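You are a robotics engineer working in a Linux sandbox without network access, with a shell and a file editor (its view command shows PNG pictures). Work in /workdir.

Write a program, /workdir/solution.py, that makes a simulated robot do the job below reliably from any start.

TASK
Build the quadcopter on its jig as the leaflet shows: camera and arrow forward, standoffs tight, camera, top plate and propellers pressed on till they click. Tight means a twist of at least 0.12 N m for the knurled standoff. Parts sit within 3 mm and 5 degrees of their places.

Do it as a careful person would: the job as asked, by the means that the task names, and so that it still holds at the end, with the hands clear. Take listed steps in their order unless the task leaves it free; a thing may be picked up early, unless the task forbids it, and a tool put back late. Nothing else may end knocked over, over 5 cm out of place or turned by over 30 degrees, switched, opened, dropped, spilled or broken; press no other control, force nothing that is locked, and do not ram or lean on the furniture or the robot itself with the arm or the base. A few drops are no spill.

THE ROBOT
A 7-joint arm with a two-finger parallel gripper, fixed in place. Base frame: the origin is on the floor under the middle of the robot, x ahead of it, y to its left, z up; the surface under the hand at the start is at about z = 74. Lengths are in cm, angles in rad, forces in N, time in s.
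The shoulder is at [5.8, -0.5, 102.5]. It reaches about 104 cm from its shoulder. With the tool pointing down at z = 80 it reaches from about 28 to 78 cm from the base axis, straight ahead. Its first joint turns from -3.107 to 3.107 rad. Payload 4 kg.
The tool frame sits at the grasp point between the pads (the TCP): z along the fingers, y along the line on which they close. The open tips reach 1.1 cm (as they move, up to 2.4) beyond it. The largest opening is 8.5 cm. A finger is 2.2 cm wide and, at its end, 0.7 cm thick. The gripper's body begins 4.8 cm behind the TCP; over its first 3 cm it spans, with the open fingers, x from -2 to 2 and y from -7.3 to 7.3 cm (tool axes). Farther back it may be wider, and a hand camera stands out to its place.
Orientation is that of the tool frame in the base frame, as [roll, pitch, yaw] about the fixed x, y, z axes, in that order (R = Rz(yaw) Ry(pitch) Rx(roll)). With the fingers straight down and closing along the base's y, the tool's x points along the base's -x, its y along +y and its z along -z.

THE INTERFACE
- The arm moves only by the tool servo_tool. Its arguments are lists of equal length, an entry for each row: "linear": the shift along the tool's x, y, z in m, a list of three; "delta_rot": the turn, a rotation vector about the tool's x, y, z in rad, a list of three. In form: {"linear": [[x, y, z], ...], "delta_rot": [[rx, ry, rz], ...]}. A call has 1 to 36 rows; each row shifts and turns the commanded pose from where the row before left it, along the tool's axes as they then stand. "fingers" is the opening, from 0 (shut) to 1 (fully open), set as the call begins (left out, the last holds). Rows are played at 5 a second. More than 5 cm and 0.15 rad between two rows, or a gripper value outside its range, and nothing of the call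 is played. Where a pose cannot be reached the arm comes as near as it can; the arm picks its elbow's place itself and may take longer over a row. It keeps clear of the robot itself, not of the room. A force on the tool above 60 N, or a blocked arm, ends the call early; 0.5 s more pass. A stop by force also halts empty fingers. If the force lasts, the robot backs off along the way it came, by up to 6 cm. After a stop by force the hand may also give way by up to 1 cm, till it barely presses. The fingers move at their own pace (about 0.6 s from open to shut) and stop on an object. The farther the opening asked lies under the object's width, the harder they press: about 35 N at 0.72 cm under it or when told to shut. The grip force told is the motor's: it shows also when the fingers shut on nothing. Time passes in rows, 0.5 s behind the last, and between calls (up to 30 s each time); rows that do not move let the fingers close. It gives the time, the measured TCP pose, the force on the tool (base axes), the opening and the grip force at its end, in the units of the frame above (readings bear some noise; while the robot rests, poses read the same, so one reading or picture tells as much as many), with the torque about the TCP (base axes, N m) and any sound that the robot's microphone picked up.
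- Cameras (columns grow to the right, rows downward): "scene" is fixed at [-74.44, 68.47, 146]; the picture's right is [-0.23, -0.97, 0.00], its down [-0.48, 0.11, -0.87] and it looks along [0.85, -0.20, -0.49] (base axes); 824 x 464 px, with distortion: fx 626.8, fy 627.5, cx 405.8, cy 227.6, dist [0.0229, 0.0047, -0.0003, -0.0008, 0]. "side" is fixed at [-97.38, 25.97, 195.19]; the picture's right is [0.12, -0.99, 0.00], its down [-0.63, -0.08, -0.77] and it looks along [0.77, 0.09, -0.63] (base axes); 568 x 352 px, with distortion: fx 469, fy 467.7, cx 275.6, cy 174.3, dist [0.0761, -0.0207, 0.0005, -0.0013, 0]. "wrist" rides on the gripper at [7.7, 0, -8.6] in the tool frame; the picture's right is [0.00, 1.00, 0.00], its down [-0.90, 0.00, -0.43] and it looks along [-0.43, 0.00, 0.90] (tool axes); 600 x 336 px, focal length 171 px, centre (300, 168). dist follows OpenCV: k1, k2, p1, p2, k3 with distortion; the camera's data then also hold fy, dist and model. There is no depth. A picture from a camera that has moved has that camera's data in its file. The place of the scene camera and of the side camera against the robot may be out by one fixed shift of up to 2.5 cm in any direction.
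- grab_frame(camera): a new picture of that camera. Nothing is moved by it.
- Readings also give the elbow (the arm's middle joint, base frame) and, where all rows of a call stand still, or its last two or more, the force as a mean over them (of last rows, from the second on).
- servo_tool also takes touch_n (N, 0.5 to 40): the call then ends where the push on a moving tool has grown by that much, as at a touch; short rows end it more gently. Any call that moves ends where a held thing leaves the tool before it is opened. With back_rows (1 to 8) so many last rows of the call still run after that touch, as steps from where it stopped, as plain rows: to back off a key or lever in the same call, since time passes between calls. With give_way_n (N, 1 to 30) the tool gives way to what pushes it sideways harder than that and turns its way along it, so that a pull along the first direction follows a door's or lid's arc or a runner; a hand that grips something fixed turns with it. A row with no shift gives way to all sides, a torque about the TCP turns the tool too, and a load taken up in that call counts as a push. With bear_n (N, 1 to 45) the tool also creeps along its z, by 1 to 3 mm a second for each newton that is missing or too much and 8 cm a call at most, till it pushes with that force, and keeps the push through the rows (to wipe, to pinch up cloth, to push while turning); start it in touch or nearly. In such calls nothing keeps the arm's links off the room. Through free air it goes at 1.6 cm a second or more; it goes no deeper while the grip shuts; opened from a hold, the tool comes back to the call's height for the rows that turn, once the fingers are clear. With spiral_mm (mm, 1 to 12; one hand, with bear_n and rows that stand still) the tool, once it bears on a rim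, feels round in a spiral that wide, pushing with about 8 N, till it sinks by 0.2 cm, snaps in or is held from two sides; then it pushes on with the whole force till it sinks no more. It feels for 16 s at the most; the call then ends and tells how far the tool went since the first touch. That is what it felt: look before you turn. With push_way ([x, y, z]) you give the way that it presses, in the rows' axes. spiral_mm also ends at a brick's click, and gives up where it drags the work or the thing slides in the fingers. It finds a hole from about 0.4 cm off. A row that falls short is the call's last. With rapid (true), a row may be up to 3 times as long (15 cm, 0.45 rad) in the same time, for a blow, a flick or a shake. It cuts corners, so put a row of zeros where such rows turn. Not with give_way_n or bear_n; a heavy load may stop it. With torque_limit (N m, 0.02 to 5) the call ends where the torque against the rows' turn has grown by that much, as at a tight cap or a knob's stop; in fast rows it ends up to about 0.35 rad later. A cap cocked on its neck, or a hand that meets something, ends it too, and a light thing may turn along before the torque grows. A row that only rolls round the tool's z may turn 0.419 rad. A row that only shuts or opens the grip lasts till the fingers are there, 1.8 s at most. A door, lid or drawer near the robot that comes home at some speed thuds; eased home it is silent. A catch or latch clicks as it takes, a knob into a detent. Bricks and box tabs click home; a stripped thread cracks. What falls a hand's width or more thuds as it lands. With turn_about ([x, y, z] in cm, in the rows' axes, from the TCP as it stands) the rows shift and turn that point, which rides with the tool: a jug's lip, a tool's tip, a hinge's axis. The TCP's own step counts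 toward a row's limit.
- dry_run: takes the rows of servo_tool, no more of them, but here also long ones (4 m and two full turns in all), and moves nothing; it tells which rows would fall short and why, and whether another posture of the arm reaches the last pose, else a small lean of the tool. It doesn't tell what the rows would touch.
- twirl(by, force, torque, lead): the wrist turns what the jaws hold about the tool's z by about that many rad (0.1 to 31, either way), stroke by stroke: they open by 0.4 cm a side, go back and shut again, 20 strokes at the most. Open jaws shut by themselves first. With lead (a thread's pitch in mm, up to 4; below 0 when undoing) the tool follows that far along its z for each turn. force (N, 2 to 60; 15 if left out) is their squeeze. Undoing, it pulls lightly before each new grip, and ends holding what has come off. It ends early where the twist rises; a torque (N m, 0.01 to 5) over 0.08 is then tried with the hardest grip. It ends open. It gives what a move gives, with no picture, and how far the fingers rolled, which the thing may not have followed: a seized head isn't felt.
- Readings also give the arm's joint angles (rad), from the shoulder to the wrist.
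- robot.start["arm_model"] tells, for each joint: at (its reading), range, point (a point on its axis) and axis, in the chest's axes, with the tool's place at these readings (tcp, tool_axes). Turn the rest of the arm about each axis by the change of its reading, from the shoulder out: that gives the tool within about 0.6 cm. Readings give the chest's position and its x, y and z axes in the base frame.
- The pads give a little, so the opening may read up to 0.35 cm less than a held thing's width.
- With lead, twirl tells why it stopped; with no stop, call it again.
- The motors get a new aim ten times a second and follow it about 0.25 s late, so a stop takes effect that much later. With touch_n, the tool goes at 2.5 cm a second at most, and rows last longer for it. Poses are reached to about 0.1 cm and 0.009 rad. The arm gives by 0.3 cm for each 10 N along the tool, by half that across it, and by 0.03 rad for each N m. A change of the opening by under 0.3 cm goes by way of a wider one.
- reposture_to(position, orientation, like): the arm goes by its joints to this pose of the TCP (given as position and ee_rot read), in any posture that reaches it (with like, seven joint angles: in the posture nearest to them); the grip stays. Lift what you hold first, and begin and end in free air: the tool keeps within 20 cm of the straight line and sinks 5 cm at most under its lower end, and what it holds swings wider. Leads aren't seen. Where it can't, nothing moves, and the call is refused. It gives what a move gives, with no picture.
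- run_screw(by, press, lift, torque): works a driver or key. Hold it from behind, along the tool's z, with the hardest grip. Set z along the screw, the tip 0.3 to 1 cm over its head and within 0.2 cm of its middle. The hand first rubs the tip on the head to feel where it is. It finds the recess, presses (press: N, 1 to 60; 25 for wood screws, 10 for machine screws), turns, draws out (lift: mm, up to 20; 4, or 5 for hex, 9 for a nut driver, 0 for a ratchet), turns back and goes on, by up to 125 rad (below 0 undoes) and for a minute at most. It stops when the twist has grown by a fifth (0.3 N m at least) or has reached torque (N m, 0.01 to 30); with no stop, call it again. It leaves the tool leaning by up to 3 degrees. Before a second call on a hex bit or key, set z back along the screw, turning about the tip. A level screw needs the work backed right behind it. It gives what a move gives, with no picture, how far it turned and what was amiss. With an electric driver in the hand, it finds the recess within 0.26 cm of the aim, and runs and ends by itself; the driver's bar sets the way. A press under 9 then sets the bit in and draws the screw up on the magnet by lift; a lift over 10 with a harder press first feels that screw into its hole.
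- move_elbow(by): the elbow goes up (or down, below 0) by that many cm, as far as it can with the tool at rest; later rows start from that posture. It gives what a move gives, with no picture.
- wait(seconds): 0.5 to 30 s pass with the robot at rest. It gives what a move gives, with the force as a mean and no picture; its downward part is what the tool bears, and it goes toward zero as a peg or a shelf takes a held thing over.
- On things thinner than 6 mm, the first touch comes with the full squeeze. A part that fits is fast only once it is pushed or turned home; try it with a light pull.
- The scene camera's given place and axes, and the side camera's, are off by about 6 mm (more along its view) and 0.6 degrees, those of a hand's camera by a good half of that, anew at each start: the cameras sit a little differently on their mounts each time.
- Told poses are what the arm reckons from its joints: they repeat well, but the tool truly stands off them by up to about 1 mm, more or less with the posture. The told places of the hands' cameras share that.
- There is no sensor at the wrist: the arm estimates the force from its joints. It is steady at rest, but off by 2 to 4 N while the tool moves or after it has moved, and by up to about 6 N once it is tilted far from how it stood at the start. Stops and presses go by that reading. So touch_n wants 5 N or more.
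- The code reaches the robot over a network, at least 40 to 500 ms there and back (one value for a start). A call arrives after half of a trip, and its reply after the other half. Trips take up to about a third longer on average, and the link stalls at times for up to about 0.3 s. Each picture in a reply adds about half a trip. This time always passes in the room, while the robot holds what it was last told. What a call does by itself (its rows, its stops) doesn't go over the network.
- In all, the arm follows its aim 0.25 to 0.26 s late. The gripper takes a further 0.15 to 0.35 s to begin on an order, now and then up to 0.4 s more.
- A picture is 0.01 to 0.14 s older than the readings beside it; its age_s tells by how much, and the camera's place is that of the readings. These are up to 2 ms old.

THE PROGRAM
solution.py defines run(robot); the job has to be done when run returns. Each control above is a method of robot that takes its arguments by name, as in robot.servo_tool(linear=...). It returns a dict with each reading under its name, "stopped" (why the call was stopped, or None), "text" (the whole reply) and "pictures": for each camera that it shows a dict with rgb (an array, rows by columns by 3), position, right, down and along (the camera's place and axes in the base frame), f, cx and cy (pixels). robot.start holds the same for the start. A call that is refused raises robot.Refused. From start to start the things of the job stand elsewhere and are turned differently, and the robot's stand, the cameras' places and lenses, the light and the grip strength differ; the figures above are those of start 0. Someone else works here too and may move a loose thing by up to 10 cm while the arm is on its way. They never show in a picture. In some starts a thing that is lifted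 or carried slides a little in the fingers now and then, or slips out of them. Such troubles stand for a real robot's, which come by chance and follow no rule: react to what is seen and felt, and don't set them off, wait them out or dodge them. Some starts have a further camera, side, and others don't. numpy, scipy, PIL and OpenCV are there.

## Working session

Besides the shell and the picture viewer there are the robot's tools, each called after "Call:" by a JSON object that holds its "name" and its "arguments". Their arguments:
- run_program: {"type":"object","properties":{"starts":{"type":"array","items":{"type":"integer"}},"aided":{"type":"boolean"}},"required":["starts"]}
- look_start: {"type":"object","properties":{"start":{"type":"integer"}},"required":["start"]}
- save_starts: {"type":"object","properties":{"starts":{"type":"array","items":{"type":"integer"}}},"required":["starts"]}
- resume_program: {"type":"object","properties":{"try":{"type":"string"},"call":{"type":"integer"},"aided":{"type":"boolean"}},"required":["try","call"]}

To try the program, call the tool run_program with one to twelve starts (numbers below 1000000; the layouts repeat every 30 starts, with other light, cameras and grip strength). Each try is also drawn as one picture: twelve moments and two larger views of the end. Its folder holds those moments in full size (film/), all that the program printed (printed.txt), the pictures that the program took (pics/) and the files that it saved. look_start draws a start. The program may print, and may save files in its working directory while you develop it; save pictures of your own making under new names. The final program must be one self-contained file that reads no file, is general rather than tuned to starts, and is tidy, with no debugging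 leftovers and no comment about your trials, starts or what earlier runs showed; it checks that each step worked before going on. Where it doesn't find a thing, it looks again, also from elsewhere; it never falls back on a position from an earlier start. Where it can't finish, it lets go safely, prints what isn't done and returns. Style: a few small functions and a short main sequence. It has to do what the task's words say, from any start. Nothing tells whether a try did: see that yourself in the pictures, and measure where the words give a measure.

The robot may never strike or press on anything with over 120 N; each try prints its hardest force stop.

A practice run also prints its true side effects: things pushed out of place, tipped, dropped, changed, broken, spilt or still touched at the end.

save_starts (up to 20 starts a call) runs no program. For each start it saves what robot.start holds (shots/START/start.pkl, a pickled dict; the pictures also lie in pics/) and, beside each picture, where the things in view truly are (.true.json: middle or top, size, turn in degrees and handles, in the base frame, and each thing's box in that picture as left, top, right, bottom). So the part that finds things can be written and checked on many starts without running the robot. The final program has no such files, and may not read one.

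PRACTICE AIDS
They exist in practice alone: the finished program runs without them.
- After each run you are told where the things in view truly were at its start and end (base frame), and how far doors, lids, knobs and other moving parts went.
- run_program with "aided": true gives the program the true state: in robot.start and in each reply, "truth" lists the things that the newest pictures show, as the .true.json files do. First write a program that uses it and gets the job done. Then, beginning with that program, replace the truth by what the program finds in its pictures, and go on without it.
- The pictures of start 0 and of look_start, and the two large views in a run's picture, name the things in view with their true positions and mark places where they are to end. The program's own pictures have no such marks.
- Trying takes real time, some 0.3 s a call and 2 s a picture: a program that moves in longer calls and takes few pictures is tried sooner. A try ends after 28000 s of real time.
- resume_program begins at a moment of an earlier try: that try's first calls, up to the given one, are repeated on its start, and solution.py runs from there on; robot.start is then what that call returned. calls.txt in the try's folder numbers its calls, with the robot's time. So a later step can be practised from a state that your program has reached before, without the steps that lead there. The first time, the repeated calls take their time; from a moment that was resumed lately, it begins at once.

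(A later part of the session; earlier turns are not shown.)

View /tmp/a.png

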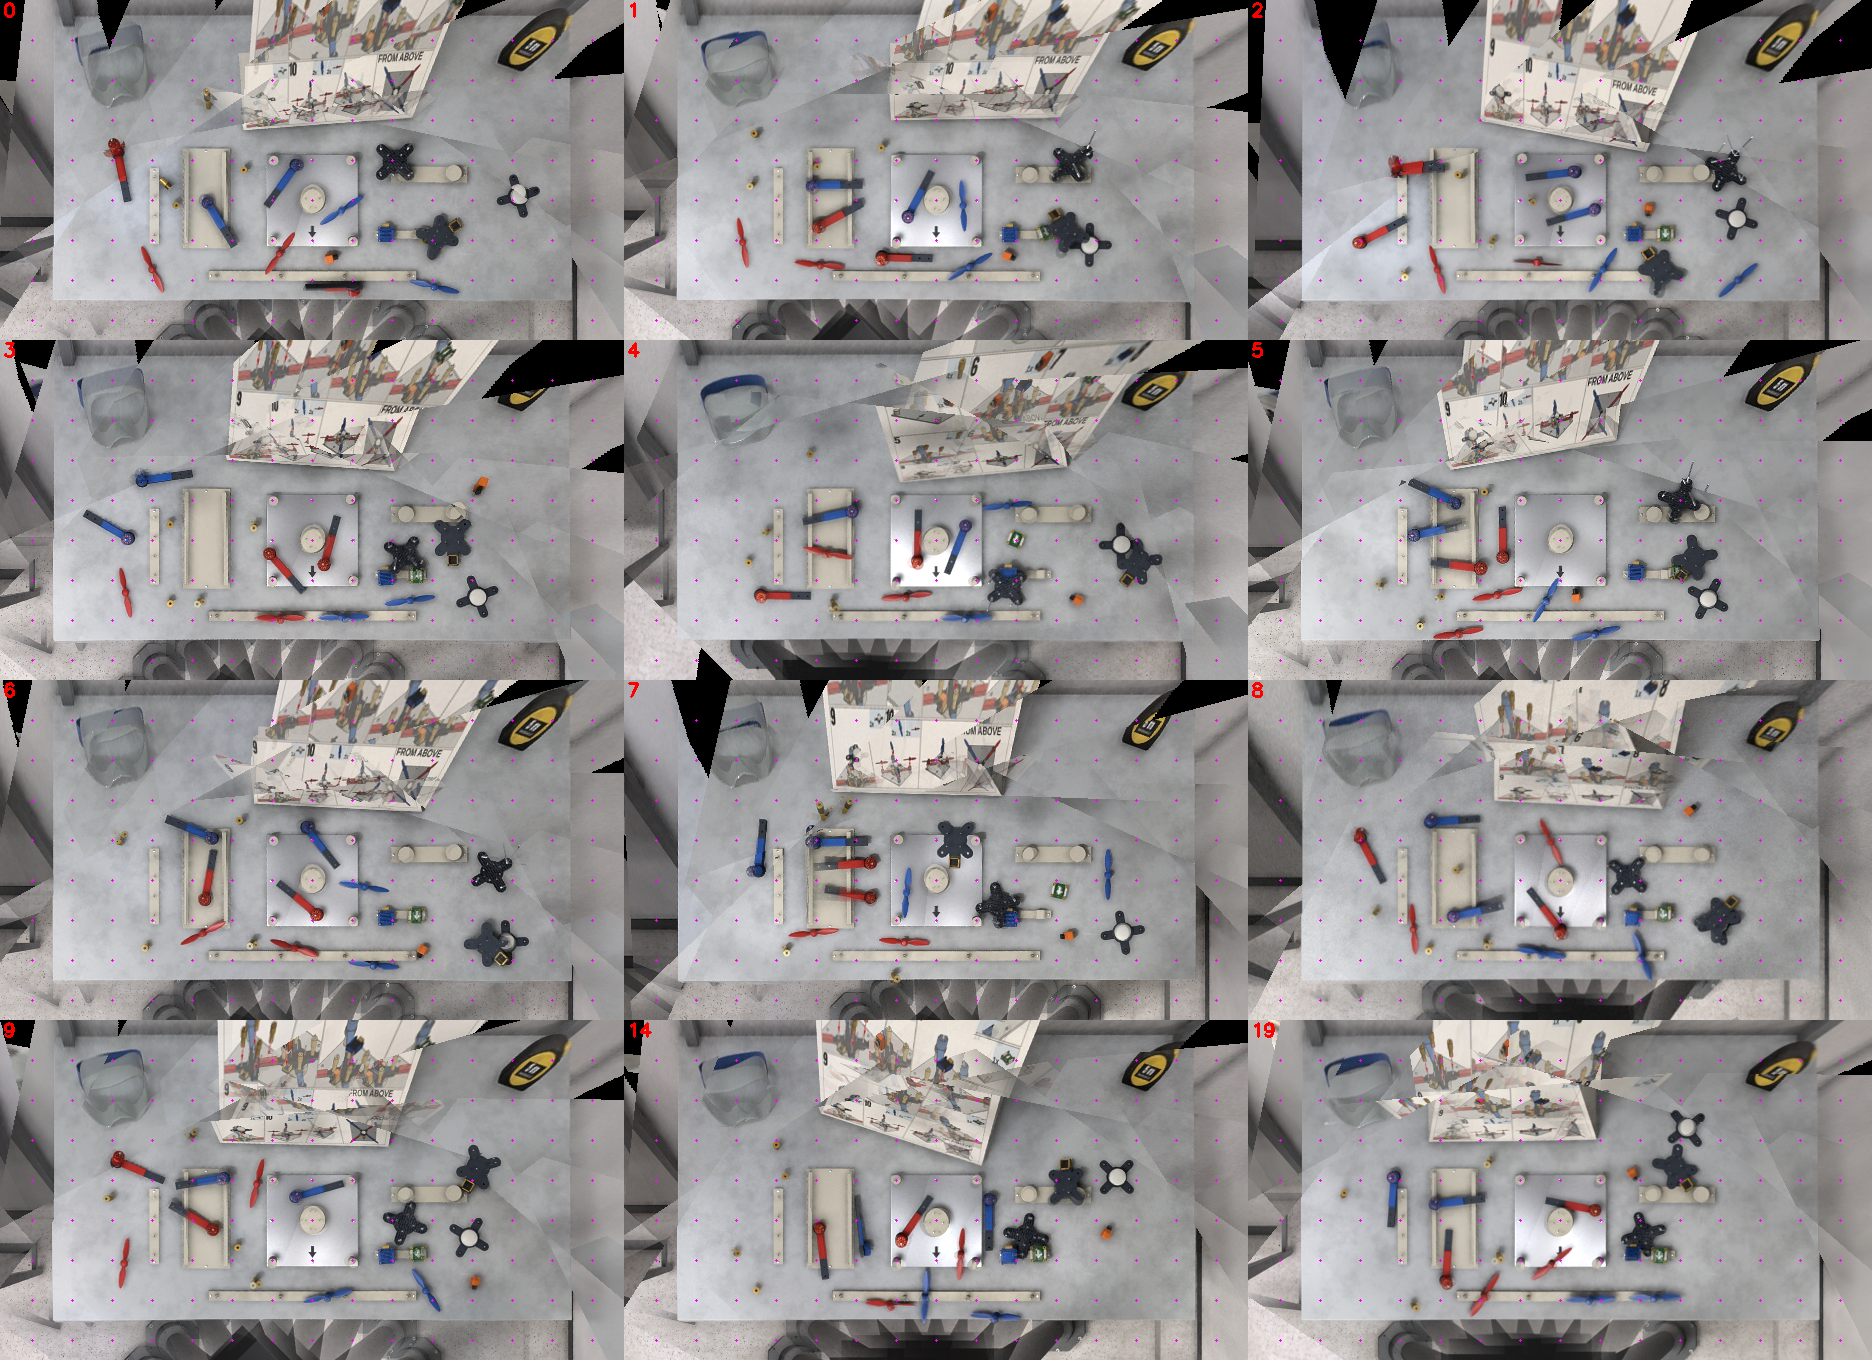

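```bash
cd /workdir/dev; ls; cat mk.sh; cat s0_dev.py; cat s1_shapes.py
```

```text
ba.py
dims.pkl
dims.py
he22.npy
lib.py
mk.sh
pm.py
s0_dev.py
s1_shapes.py
s2_parts.py
s3_sight.py
s4_hand.py
s5_find.py
t.py
u.py
x2.py
x_base.py
#!/bin/bash
# mk.sh [extra.py] : dev build ; mk.sh final : strip dev lines
cd /workdir/dev
if [ "$1" = final ]; then cat s[1-9]_*.py | grep -v '#dev$' > ../solution.py; else cat s1_*.py s0_dev.py s[2-9]_*.py $1 > ../solution.py; fi
python3 -c "import ast;ast.parse(open('../solution.py').read())" && wc -l ../solution.py
import pickle as _pk, time as _tm  #dev
_N = [0, '']  #dev
def note(*a): print(f'[{_N[0]}]', *a, flush=True)  #dev
def fm(g): return '[' + ' '.join('%.1f' % x for x in np.r_[g[:3] * 10, np.degrees(g[3:])]) + ']'  #dev
def fp(T): return '(%.1f %.1f %.2f y%.0f t%.0f)' % (*T[:3, 3], np.degrees(np.arctan2(T[1, 0], T[0, 0])), np.degrees(tilt_of(T)))  #dev
def extra(h): return ' / '.join(l for l in h.text.split('\n') if not l.startswith(('time_s', 'position', 'ee_rot', 'contact_f', 'ft_t', 'gripper_w', 'grip_f', 'joint', 'elbow', 'chest', 'mean f'))).split('; the commanded')[0].replace('the force on the tool changed by as much as was asked', 'TOUCH')[:250]  #dev
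def keep(reply, h):  #dev
    _N[0] += 1; p = dict(reply['pictures']['wrist']); p['rgb'] = cv2.imencode('.png', np.uint8(p['rgb']))[1]  #dev
    _pk.dump((p, h.tool, h.width, h.mount.copy(), reply.get('truth')), open(f'v{_N[0]:03d}.pkl', 'wb'))  #dev
from functools import lru_cache

import numpy as np
import cv2
from scipy.spatial import ConvexHull
from scipy.spatial.transform import Rotation

# Lengths are in cm, angles in rad, poses are 4 x 4 matrices.

X, Y, Z = np.eye(3)
QUARTERS = np.pi / 2 * np.arange(4)
DIAGONALS = QUARTERS + np.pi / 4


# ---------------------------------------------------------------- poses

def pose(at=(0, 0, 0), turn=(0, 0, 0)):
    T = np.eye(4)
    T[:3, :3], T[:3, 3] = Rotation.from_rotvec(np.array(turn, float)).as_matrix(), at
    return T


def yawed(angle):
    return pose(turn=angle * Z)


def inv(T):
    return np.linalg.inv(T)


def place(T, points):
    return np.asarray(points) @ T[:3, :3].T + T[:3, 3]


def shifted(T, by):
    return pose(by) @ T


def turn_of(T):
    return Rotation.from_matrix(T[:3, :3]).as_rotvec()


def unit(v):
    return v / np.maximum(np.linalg.norm(v, axis=-1, keepdims=True), 1e-9)


def norm(v):
    return np.linalg.norm(v, axis=-1)


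def wrap(angle):
    return (angle + np.pi) % (2 * np.pi) - np.pi


def polar(radius, angle, z=0.0):
    return np.array([radius * np.cos(angle), radius * np.sin(angle), z])


def ramp(value, low, high):
    return np.clip((value - low) / (high - low), 0, 1)


def tilt_of(T):
    return np.arccos(np.clip(T[2, 2], -1, 1))


def swing(a, b):
    """The shortest turn that takes direction a to direction b."""
    axis = np.cross(a, b)
    return unit(axis) * np.arctan2(norm(axis), a @ b)


# ---------------------------------------------------------------- shapes

PAINTS = RED, BLUE, ORANGE, GOLD, GREEN, DARK, BEIGE, WHITE, STEEL, GREY = range(10)


def box(x, y, z, paint):
    return np.array([[a, b, c] for a in x for b in y for c in z], float), paint


def disc(radius, z, paint, at=(0, 0), top=None, sides=24):
    angles = np.arange(sides) * 2 * np.pi / sides
    return np.array([polar(r, a, h) + [*at, 0] for r, h in zip((radius, top or radius), z) for a in angles]), paint


def lobe(reach, radius, z, paint):
    tip = [polar(radius, a) + reach * X for a in np.linspace(-np.pi / 2, np.pi / 2, 13)]
    return np.array([p + h * Z for p in tip + [radius * Y, -radius * Y] for h in z]), paint


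def moved(T, *pieces):
    return [(place(T, corners), paint) for corners, paint in pieces]


def around(angles, *pieces):
    return [piece for angle in angles for piece in moved(yawed(angle), *pieces)]


class Shape:
    """A body of convex painted pieces, with points along its edges and over its skin."""

    def __init__(self, pieces, pitch=0.2):
        self.pieces, self.solids, edges, skin = pieces, [], [], []
        for number, (corners, paint) in enumerate(pieces):
            hull = ConvexHull(corners)
            planes = hull.equations[np.unique(hull.equations.round(4), axis=0, return_index=True)[1]]
            middle = (corners.min(0) + corners.max(0)) / 2
            self.solids.append((planes, middle, norm(corners - middle).max(), paint))
            edges += [np.c_[e, np.full((len(e), 2), (paint, number))] for e in self.hull_edges(hull, pitch)]
            skin += [np.c_[s, np.full((len(s), 2), (paint, number))] for s in self.hull_skin(hull, pitch)]
        self.middles = np.array([solid[1] for solid in self.solids])
        self.radii = np.array([solid[2] for solid in self.solids])
        edges, skin = np.vstack(edges), np.vstack(skin)
        edges = edges[~self.buried(edges[:, :3] + 0.02 * unit(edges[:, 6:9] + edges[:, 9:12]))]
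        skin = skin[~self.buried(skin[:, :3] + 0.02 * skin[:, 3:6])]
        self.edge, self.along, self.left, self.right = np.split(edges[:, :12], 4, axis=1)
        self.edge_paint, self.edge_piece = edges[:, 12:].astype(int).T
        self.skin, self.facing, self.skin_paint = skin[:, :3], skin[:, 3:6], skin[:, 6].astype(int)
        self.corners = np.vstack([corners for corners, _ in pieces])
        self.middle = (self.corners.min(0) + self.corners.max(0)) / 2
        self.radius = norm(self.corners - self.middle).max()

    @staticmethod
    def hull_edges(hull, pitch):
        for i, (corners, neighbours) in enumerate(zip(hull.simplices, hull.neighbors)):
            for k, j in enumerate(neighbours):
                left, right = hull.equations[[i, j], :3]
                if i < j and left @ right < 0.99999:
                    a, b = hull.points[np.delete(corners, k)]
                    n = max(1, round(norm(b - a) / pitch))
                    points = a + np.outer(np.arange(n) + 0.5, b - a) / n
                    yield np.c_[points, np.tile(np.r_[unit(b - a), left, right], (n, 1))]

    @staticmethod
    def hull_skin(hull, pitch):
        chance = np.random.default_rng(0)
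        for (a, b, c), plane in zip(hull.points[hull.simplices], hull.equations):
            n = int(norm(np.cross(b - a, c - a)) / 2 / pitch ** 2 + chance.random())
            yield np.c_[chance.dirichlet((1, 1, 1), n) @ [a, b, c], np.tile(plane[:3], (n, 1))]

    def depth(self, points):
        """How far the points are outside the body, at the least (below 0: inside)."""
        least = np.full(len(points), np.inf)
        for planes, middle, radius, _ in self.solids:
            least = np.minimum(least, (points @ planes[:, :3].T + planes[:, 3]).max(1))
        return least

    def buried(self, points):
        return self.depth(points) < 0

    def cast(self, eye, rays):
        """Distance to, and paint of, the first piece on each unit ray (inf and GREY where there is none)."""
        first, paints = np.full(len(rays), np.inf), np.full(len(rays), GREY)
        to = self.middles - eye
        near = (to ** 2).sum(1)[:, None] - (to @ rays.T) ** 2 < self.radii[:, None] ** 2
        for k in np.flatnonzero(near.any(1)):
            planes, _, _, paint = self.solids[k]
            which = np.flatnonzero(near[k])
            slope = rays[which] @ planes[:, :3].T + 1e-12
            cut = -(planes[:, :3] @ eye + planes[:, 3]) / slope
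            enter = np.where(slope < 0, cut, 0).max(1)
            hit = (enter < np.where(slope > 0, cut, np.inf).min(1)) & (enter < first[which])
            first[which[hit]], paints[which[hit]] = enter[hit], paint
        return first, paints
```

```bash
cd /workdir/dev; cat s2_parts.py s3_sight.py
```

```text
# ---------------------------------------------------------------- the kit
# A part's frame lies in the middle of its underside, x forward. An arm's lies in the middle of the airframe.

def arrow(tail, neck, point, shaft, head, z, paint):
    tip = np.array([[x, y, h] for x, y in ((neck, head), (neck, -head), (point, 0)) for h in z])
    return [box((tail, neck), (-shaft, shaft), z, paint), (tip, paint)]


def plate(radius, lobes, thick):
    return [disc(radius, (0, thick), DARK, sides=36), *around(DIAGONALS, lobe(4.5, lobes, (0, thick), DARK))]


def pins(angles, reach, radius, z):
    return around(angles, disc(radius, z, STEEL, (reach, 0), sides=6))


def jig_pieces():
    return [disc(3.39, (.6, 2.5), BEIGE, sides=48), *around(DIAGONALS, disc(1.09, (.6, 2.78), BEIGE, (14, 0))),
            *arrow(6.3, 7.8, 9.27, .37, 1.05, (.6, .63), DARK)]


def clamp_pieces():
    cradle = around([0, np.pi], box((-1, 1), (1, 1.3), (.2, 1.1), GOLD), box((1, 1.3), (-1, 1), (.2, .6), GOLD))
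    return [*plate(2.92, 1.31, .2), box((0, 6.97), (-1.42, 1.42), (0, .2), DARK), *moved(pose(5.6 * X), *cradle),
            *pins(DIAGONALS, 2.157, .14, (.2, 2.2))]


def arm_pieces(paint):
    motor = [disc(1.6, (0, .4), DARK), disc(1.25, (.4, .9), DARK), disc(1.41, (.9, 2.05), paint),
             disc(1.41, (2.05, 2.4), paint, top=1.05), disc(.25, (2.4, 3.2), STEEL, sides=6)]
    return [box((1.37, 13), (-.9, .9), (0, .5), DARK), box((6.5, 12.5), (-.91, .91), (.02, .73), paint),
            *moved(pose(14 * X), *motor)]


def camera_pieces():
    body = [box((-.96, .96), (-.89, .89), (0, 2.04), ORANGE)]
    return body + moved(pose(1.28 * Z, np.pi / 2 * Y), disc(.61, (.96, 2.08), DARK))


def board_pieces(paint, sleeves, rails):
    return [box((-1.85, 1.85), (-1.85, 1.85), (.15, .34), paint),
            *around(QUARTERS, disc(.355, (0, .75), sleeves, (1.52, 1.52), sides=12)),
            *around([0, np.pi], box((-1.05, 1.05), (1.35, 1.85), (.15, .77), rails))]


def controller_pieces():
    capacitor = moved(pose((-2.27, 0, .41), np.pi / 2 * X), disc(.4, (-.78, .78), GOLD, sides=12))
    return [*board_pieces(BLUE, BLUE, BLUE), *capacitor]


def flight_pieces():
    return [*board_pieces(GREEN, GOLD, WHITE), box((-1.1, 1.1), (-.78, .78), (.34, .77), GREEN),
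            *arrow(-1.02, 0, 1.02, .28, .74, (.77, .8), WHITE)]


def propeller_pieces(paint):
    hand = 1 if paint == RED else -1
    ribs = [np.array([[x, side * half, .48 + side * hand * rise + skin] for side in (-1, 1) for skin in (-.04, .04)])
            for x, half, rise in ((.85, .39, .16), (2.7, .79, .25), (4.5, .66, .15), (5.7, .46, .08), (6.35, .13, .02))]
    blade = [(np.vstack(pair), paint) for pair in zip(ribs, ribs[1:])]
    return [disc(.9, (0, 1.27), paint), disc(.9, (1.27, 1.75), paint, top=.49), *around([0, np.pi], *blade)]


def reach_of_tips(width):
    """How far the fingertips stand beyond the TCP at this opening."""
    return np.sqrt(5.75 ** 2 - (width / 2 - 0.56) ** 2) - 3.38


@lru_cache(64)
def hand_shape(width):
    y, z = width / 2, reach_of_tips(width)

    def slab(half, *section):
        return np.array([[x, *corner] for x in (-half, half) for corner in section]), DARK

    finger = [slab(1.1, (y, z), (y + .7, z), (y + .7, z - 3.8), (y, z - 3.8)),
              slab(.75, (y + .7, z - .7), (y + 1.3, z - 1.3), (y + 1.6, z - 3.8), (y + .7, z - 3.8)),
              slab(1.4, (y + .1, z - 3.8), (y + 1.6, z - 3.8), (y + 3.2, z - 5.4), (6.6, -9.5), (.5, -9.5), (.5, -8))]
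    body = [box((-3.1, 3.1), (-2, 2), (-9, -6.9), DARK), disc(4.4, (-31, -9), DARK, sides=12)]
    return Shape(around([0, np.pi], *finger) + body, 2.0)


# ---------------------------------------------------------------- pictures

# Hue, hue tolerance, saturation range and brightness range of each paint; the bench has brightness 1.
LOOKS = np.array([[2, 9, .55, 1, .25, 9], [218, 12, .5, 1, .25, 9], [22, 6, .6, 1, .5, 9], [46, 9, .45, 1, .3, 9],
                  [135, 25, .4, 1, .15, 9], [0, 180, 0, .45, 0, .5], [48, 22, .11, .33, .45, 9],
                  [0, 180, 0, .2, 1.15, 9], [0, 180, 0, .2, .5, 9], [0, 180, 0, .1, .65, 9]], np.float32)


def likeness(colours, paint):
    """How much the colours look like the paint, from 0 to 1."""
    hsv = cv2.cvtColor(np.float32(colours).reshape(-1, 1, 3), cv2.COLOR_RGB2HSV).reshape(colours.shape)
    hue, sat, bright = np.moveaxis(hsv, -1, 0)
    middle, spread, sat_low, sat_high, low, high = np.moveaxis(LOOKS[paint], -1, 0)
    return (ramp(abs((hue - middle + 180) % 360 - 180), spread + 9, spread)
            * ramp(sat, 0.55 * sat_low - 0.01, sat_low) * ramp(sat, sat_high + 0.15, sat_high)
            * ramp(bright, 0.6 * low - 0.01, low) * ramp(bright, 1.45 * high, high))


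class View:
    """A picture of the hand camera. `mount` corrects the told camera pose and is shared by all views."""

    def __init__(self, picture, tool, width, mount, bench=None):
        self.rgb, self.tool, self.mount = np.uint8(picture["rgb"]), tool, mount
        self.hand = hand_shape(round(width, 1)), tool
        self.told = pose(picture["position"])
        self.told[:3, :3] = Rotation.from_matrix(np.c_[picture["right"], picture["down"], picture["along"]]).as_matrix()
        self.focal, self.centre = picture["f"], np.array([picture["cx"], picture["cy"]]) - 0.5
        self.size = np.array(self.rgb.shape[1::-1])
        self.open = self.cover([self.hand], margin=3) == 0
        colours = self.rgb[self.open if bench is None else self.open & (self.cover([bench]) > 0)][::7]
        colours = np.float32(colours if len(colours) > 300 else self.rgb[self.open][::7])
        level = colours.mean(1)
        plain = (level >= np.percentile(level, 30)) & (np.ptp(colours, axis=1) < 0.25 * level)
        self.white = np.median(colours[plain] if plain.any() else colours, axis=0) + 1
        self.maps = {}

    @property
    def camera(self):
        return self.told @ self.mount

    @property
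    def eye(self):
        return self.camera[:3, 3]

    def pixels(self, points):
        local = place(inv(self.camera), points)
        return self.centre + self.focal * local[..., :2] / np.maximum(local[..., 2:], 0.3)

    def shows(self, pixels, margin=1):
        return ((pixels >= margin) & (pixels <= self.size - 1 - margin)).all(-1)

    def colours(self, pixels):
        grid = np.float32(pixels).reshape(len(pixels), -1, 2)
        rgb = cv2.remap(self.rgb, grid, None, cv2.INTER_LINEAR, borderMode=cv2.BORDER_REPLICATE)
        return rgb.reshape(pixels.shape[:-1] + (3,)) / self.white

    def lookup(self, image, points):
        """The image's values where the points appear, 0 outside the picture."""
        pixels = self.pixels(points)
        column, row = np.moveaxis(np.clip(pixels + 0.5, 0, self.size - 1).astype(int), -1, 0)
        return image[row, column] * self.shows(pixels)

    def like(self, paint):
        if paint not in self.maps:
            self.maps[paint] = np.float16(likeness(self.rgb / self.white, paint))
        return np.float32(self.maps[paint])

    def cover(self, things, paint=None, margin=0):
        """The pixels that the things (or their pieces of one paint) take up."""
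        mask = np.zeros(self.size[::-1], np.uint8)
        for shape, T in things:
            for corners, its_paint in shape.pieces:
                if paint in (None, its_paint):
                    outline = np.int32(np.clip(self.pixels(place(T, corners)), -3e4, 3e4).round())
                    cv2.fillConvexPoly(mask, cv2.convexHull(outline), 1)
        return cv2.dilate(mask, np.ones((2 * margin + 1,) * 2))

    def cast(self, things, points):
        """Distance to and paint of what is seen first toward each point."""
        rays = unit(points - self.eye)
        first, paints = np.full(len(rays), np.inf), np.full(len(rays), GREY)
        for shape, T in things:
            distance, paint = shape.cast(place(inv(T), self.eye), rays @ T[:3, :3])
            paints = np.where(distance < first, paint, paints)
            first = np.minimum(first, distance)
        return first, paints


# ---------------------------------------------------------------- fitting shapes to edges

def outline(shape, T, view, others):
    """The shape's edge points that the view can see, with their outward normals and the paints on both sides."""
    eye = place(inv(T), view.eye)
    sight = unit(shape.edge - eye)
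    left, right = (sight * shape.left).sum(1), (sight * shape.right).sum(1)
    crease = (np.maximum(left, right) < -0.25) & ((shape.left * shape.right).sum(1) < 0.5)
    index = np.flatnonzero(((left * right < 0) | crease) & (shape.edge_paint != STEEL))
    points = place(T, shape.edge[index])
    keep = view.shows(view.pixels(points), 3) & (norm(np.cross(shape.along[index], sight[index])) > 0.3)
    index, points = index[keep], points[keep]
    out = unit(np.cross(shape.along[index], sight[index]))
    out *= np.sign((out * (shape.left + shape.right)[index]).sum(1))[:, None]
    out = out @ T[:3, :3].T
    distance = norm(points - view.eye)
    pixel = (distance / view.focal)[:, None] * out
    probes = np.vstack([points - 0.1 * pixel, points - 1.3 * pixel, points + 1.3 * pixel])
    own, paints = (a.reshape(3, -1) for a in view.cast([(shape, T)], probes))
    wide = np.vstack([points - 2 * pixel, points + 2 * pixel])
    foreign, beyond = (a.reshape(2, -1) for a in view.cast([view.hand, *others], wide))
    inner, outer = shape.edge_paint[index], np.where(own[2] < foreign[1], paints[2], beyond[1])
    keep = (own[0] > distance - 0.15) & (foreign.min(0) > distance - 0.1) & (paints[1] == inner) & (outer != STEEL)
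    keep &= (outer != inner) | (crease[index] & np.isin(inner, (BEIGE, WHITE, ORANGE)))
    return index[keep], out[keep], inner[keep], outer[keep]


def find_edges(view, points, out, inner, outer, reach):
    """Search the picture across each edge. Gives pixels, image normals, offsets along them and weights."""
    pixels = view.pixels(points)
    along = unit(view.pixels(points + 0.01 * np.cross(out, unit(points - view.eye))) - pixels)
    normal = along[:, ::-1] * [1, -1]
    normal *= np.sign(((view.pixels(points + 0.01 * out) - pixels) * normal).sum(1))[:, None]
    steps = np.arange(-reach - 2, reach + 2.1, 0.5)
    line = pixels[:, None] + steps[:, None] * normal[:, None]
    colours = view.colours(line[:, :, None] + np.outer([-0.7, 0, 0.7], [1, 1]) * along[:, None, None]).mean(2)
    like = likeness(colours, inner[:, None])
    slope = norm(colours[:, 2:] - colours[:, :-2])
    before, here, after = slope[:, 2:-4], slope[:, 3:-3], slope[:, 4:-2]
    inside, outside = like[:, 1:-7], like[:, 7:-1]
    step = np.where((inner == outer)[:, None], 0.5 * inside * outside, inside * (1 - 0.85 * outside))
    quality = (here >= before) * (here > after) * here / (here + 0.15) * (0.05 + step)
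    best = (quality * np.exp(-0.5 * (steps[4:-4] / reach) ** 2)).argmax(1)
    at = np.arange(len(points)), best
    bend = np.minimum(before[at] - 2 * here[at] + after[at], -1e-6)
    offset = steps[4:-4][best] + np.clip(0.25 * (before[at] - after[at]) / bend, -0.25, 0.25)
    return pixels, normal, offset, quality[at]


class Edges:
    """The edges of one shape, as found in one view."""

    def __init__(self, shape, T, view, others, reach):
        self.view = view
        self.index, out, inner, outer = outline(shape, T, view, others)
        self.points = shape.edge[self.index]
        self.found = self.normal = np.zeros((0, 2))
        self.quality = np.zeros(0)
        if len(out):
            pixels, self.normal, offset, self.quality = find_edges(view, place(T, self.points), out, inner, outer, reach)
            self.found = pixels + offset[:, None] * self.normal

    def misfit(self, T):
        return ((self.view.pixels(place(T, self.points)) - self.found) * self.normal).sum(1)

    def slopes(self, T, pivot):
        """How the misfit changes with the shape's pose (about the pivot) and with the camera's mount."""
        camera, points = self.view.camera, place(T, self.points)
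        local = place(inv(camera), points)
        push = np.c_[self.normal, -(self.normal * local[:, :2]).sum(1) / local[:, 2]] * self.view.focal / local[:, 2:]
        world = push @ camera[:3, :3].T
        return np.c_[world, np.cross(points - pivot, world)], -np.c_[push, np.cross(local, push)]

    def weights(self, misfit, scale):
        return self.quality / (1 + (misfit / scale) ** 2) ** 2


def nudged(T, step, pivot):
    return pose(pivot + step[:3], step[3:]) @ pose(-pivot) @ T


def gap(T, origin, pivot):
    """The step that takes origin to T, about a pivot given in the shape's own frame."""
    return np.r_[place(T, pivot) - place(origin, pivot), turn_of(T @ inv(origin))]


def fit(shape, T, views, others=(), reaches=(6, 3, 2), slack=(2, 2, 1, .4, .4, .4), prior=None, axes=np.eye(3)):
    """Fit the pose to the views. slack tells how far it may stray from the prior, along and about the axes."""
    prior = T if prior is None else prior
    spring = np.kron(np.eye(2), axes.T) / np.array(slack)[:, None]
    spring = spring.T @ spring
    for reach in reaches:
        found = [Edges(shape, T, view, others, reach) for view in views]
        for scale in (reach, 0.5 * reach, 0.4 * reach):
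            pivot = place(T, shape.middle)
            H, g = spring.copy(), spring @ gap(T, prior, shape.middle)
            for edges in found:
                misfit, J = edges.misfit(T), edges.slopes(T, pivot)[0]
                weighted = J.T * edges.weights(misfit, scale)
                H, g = H + weighted @ J, g + weighted @ misfit
            T = nudged(T, -np.linalg.solve(H, g), pivot)
    return T, support(found, T)


def support(found, T):
    """The share of the expected edges that the pictures bear out."""
    hits = [ramp(e.quality, 0.05, 0.3) * ramp(abs(e.misfit(T)), 1.3, 0.5) for e in found]
    return sum(h.sum() for h in hits) / (sum(map(len, hits)) + 5)
```

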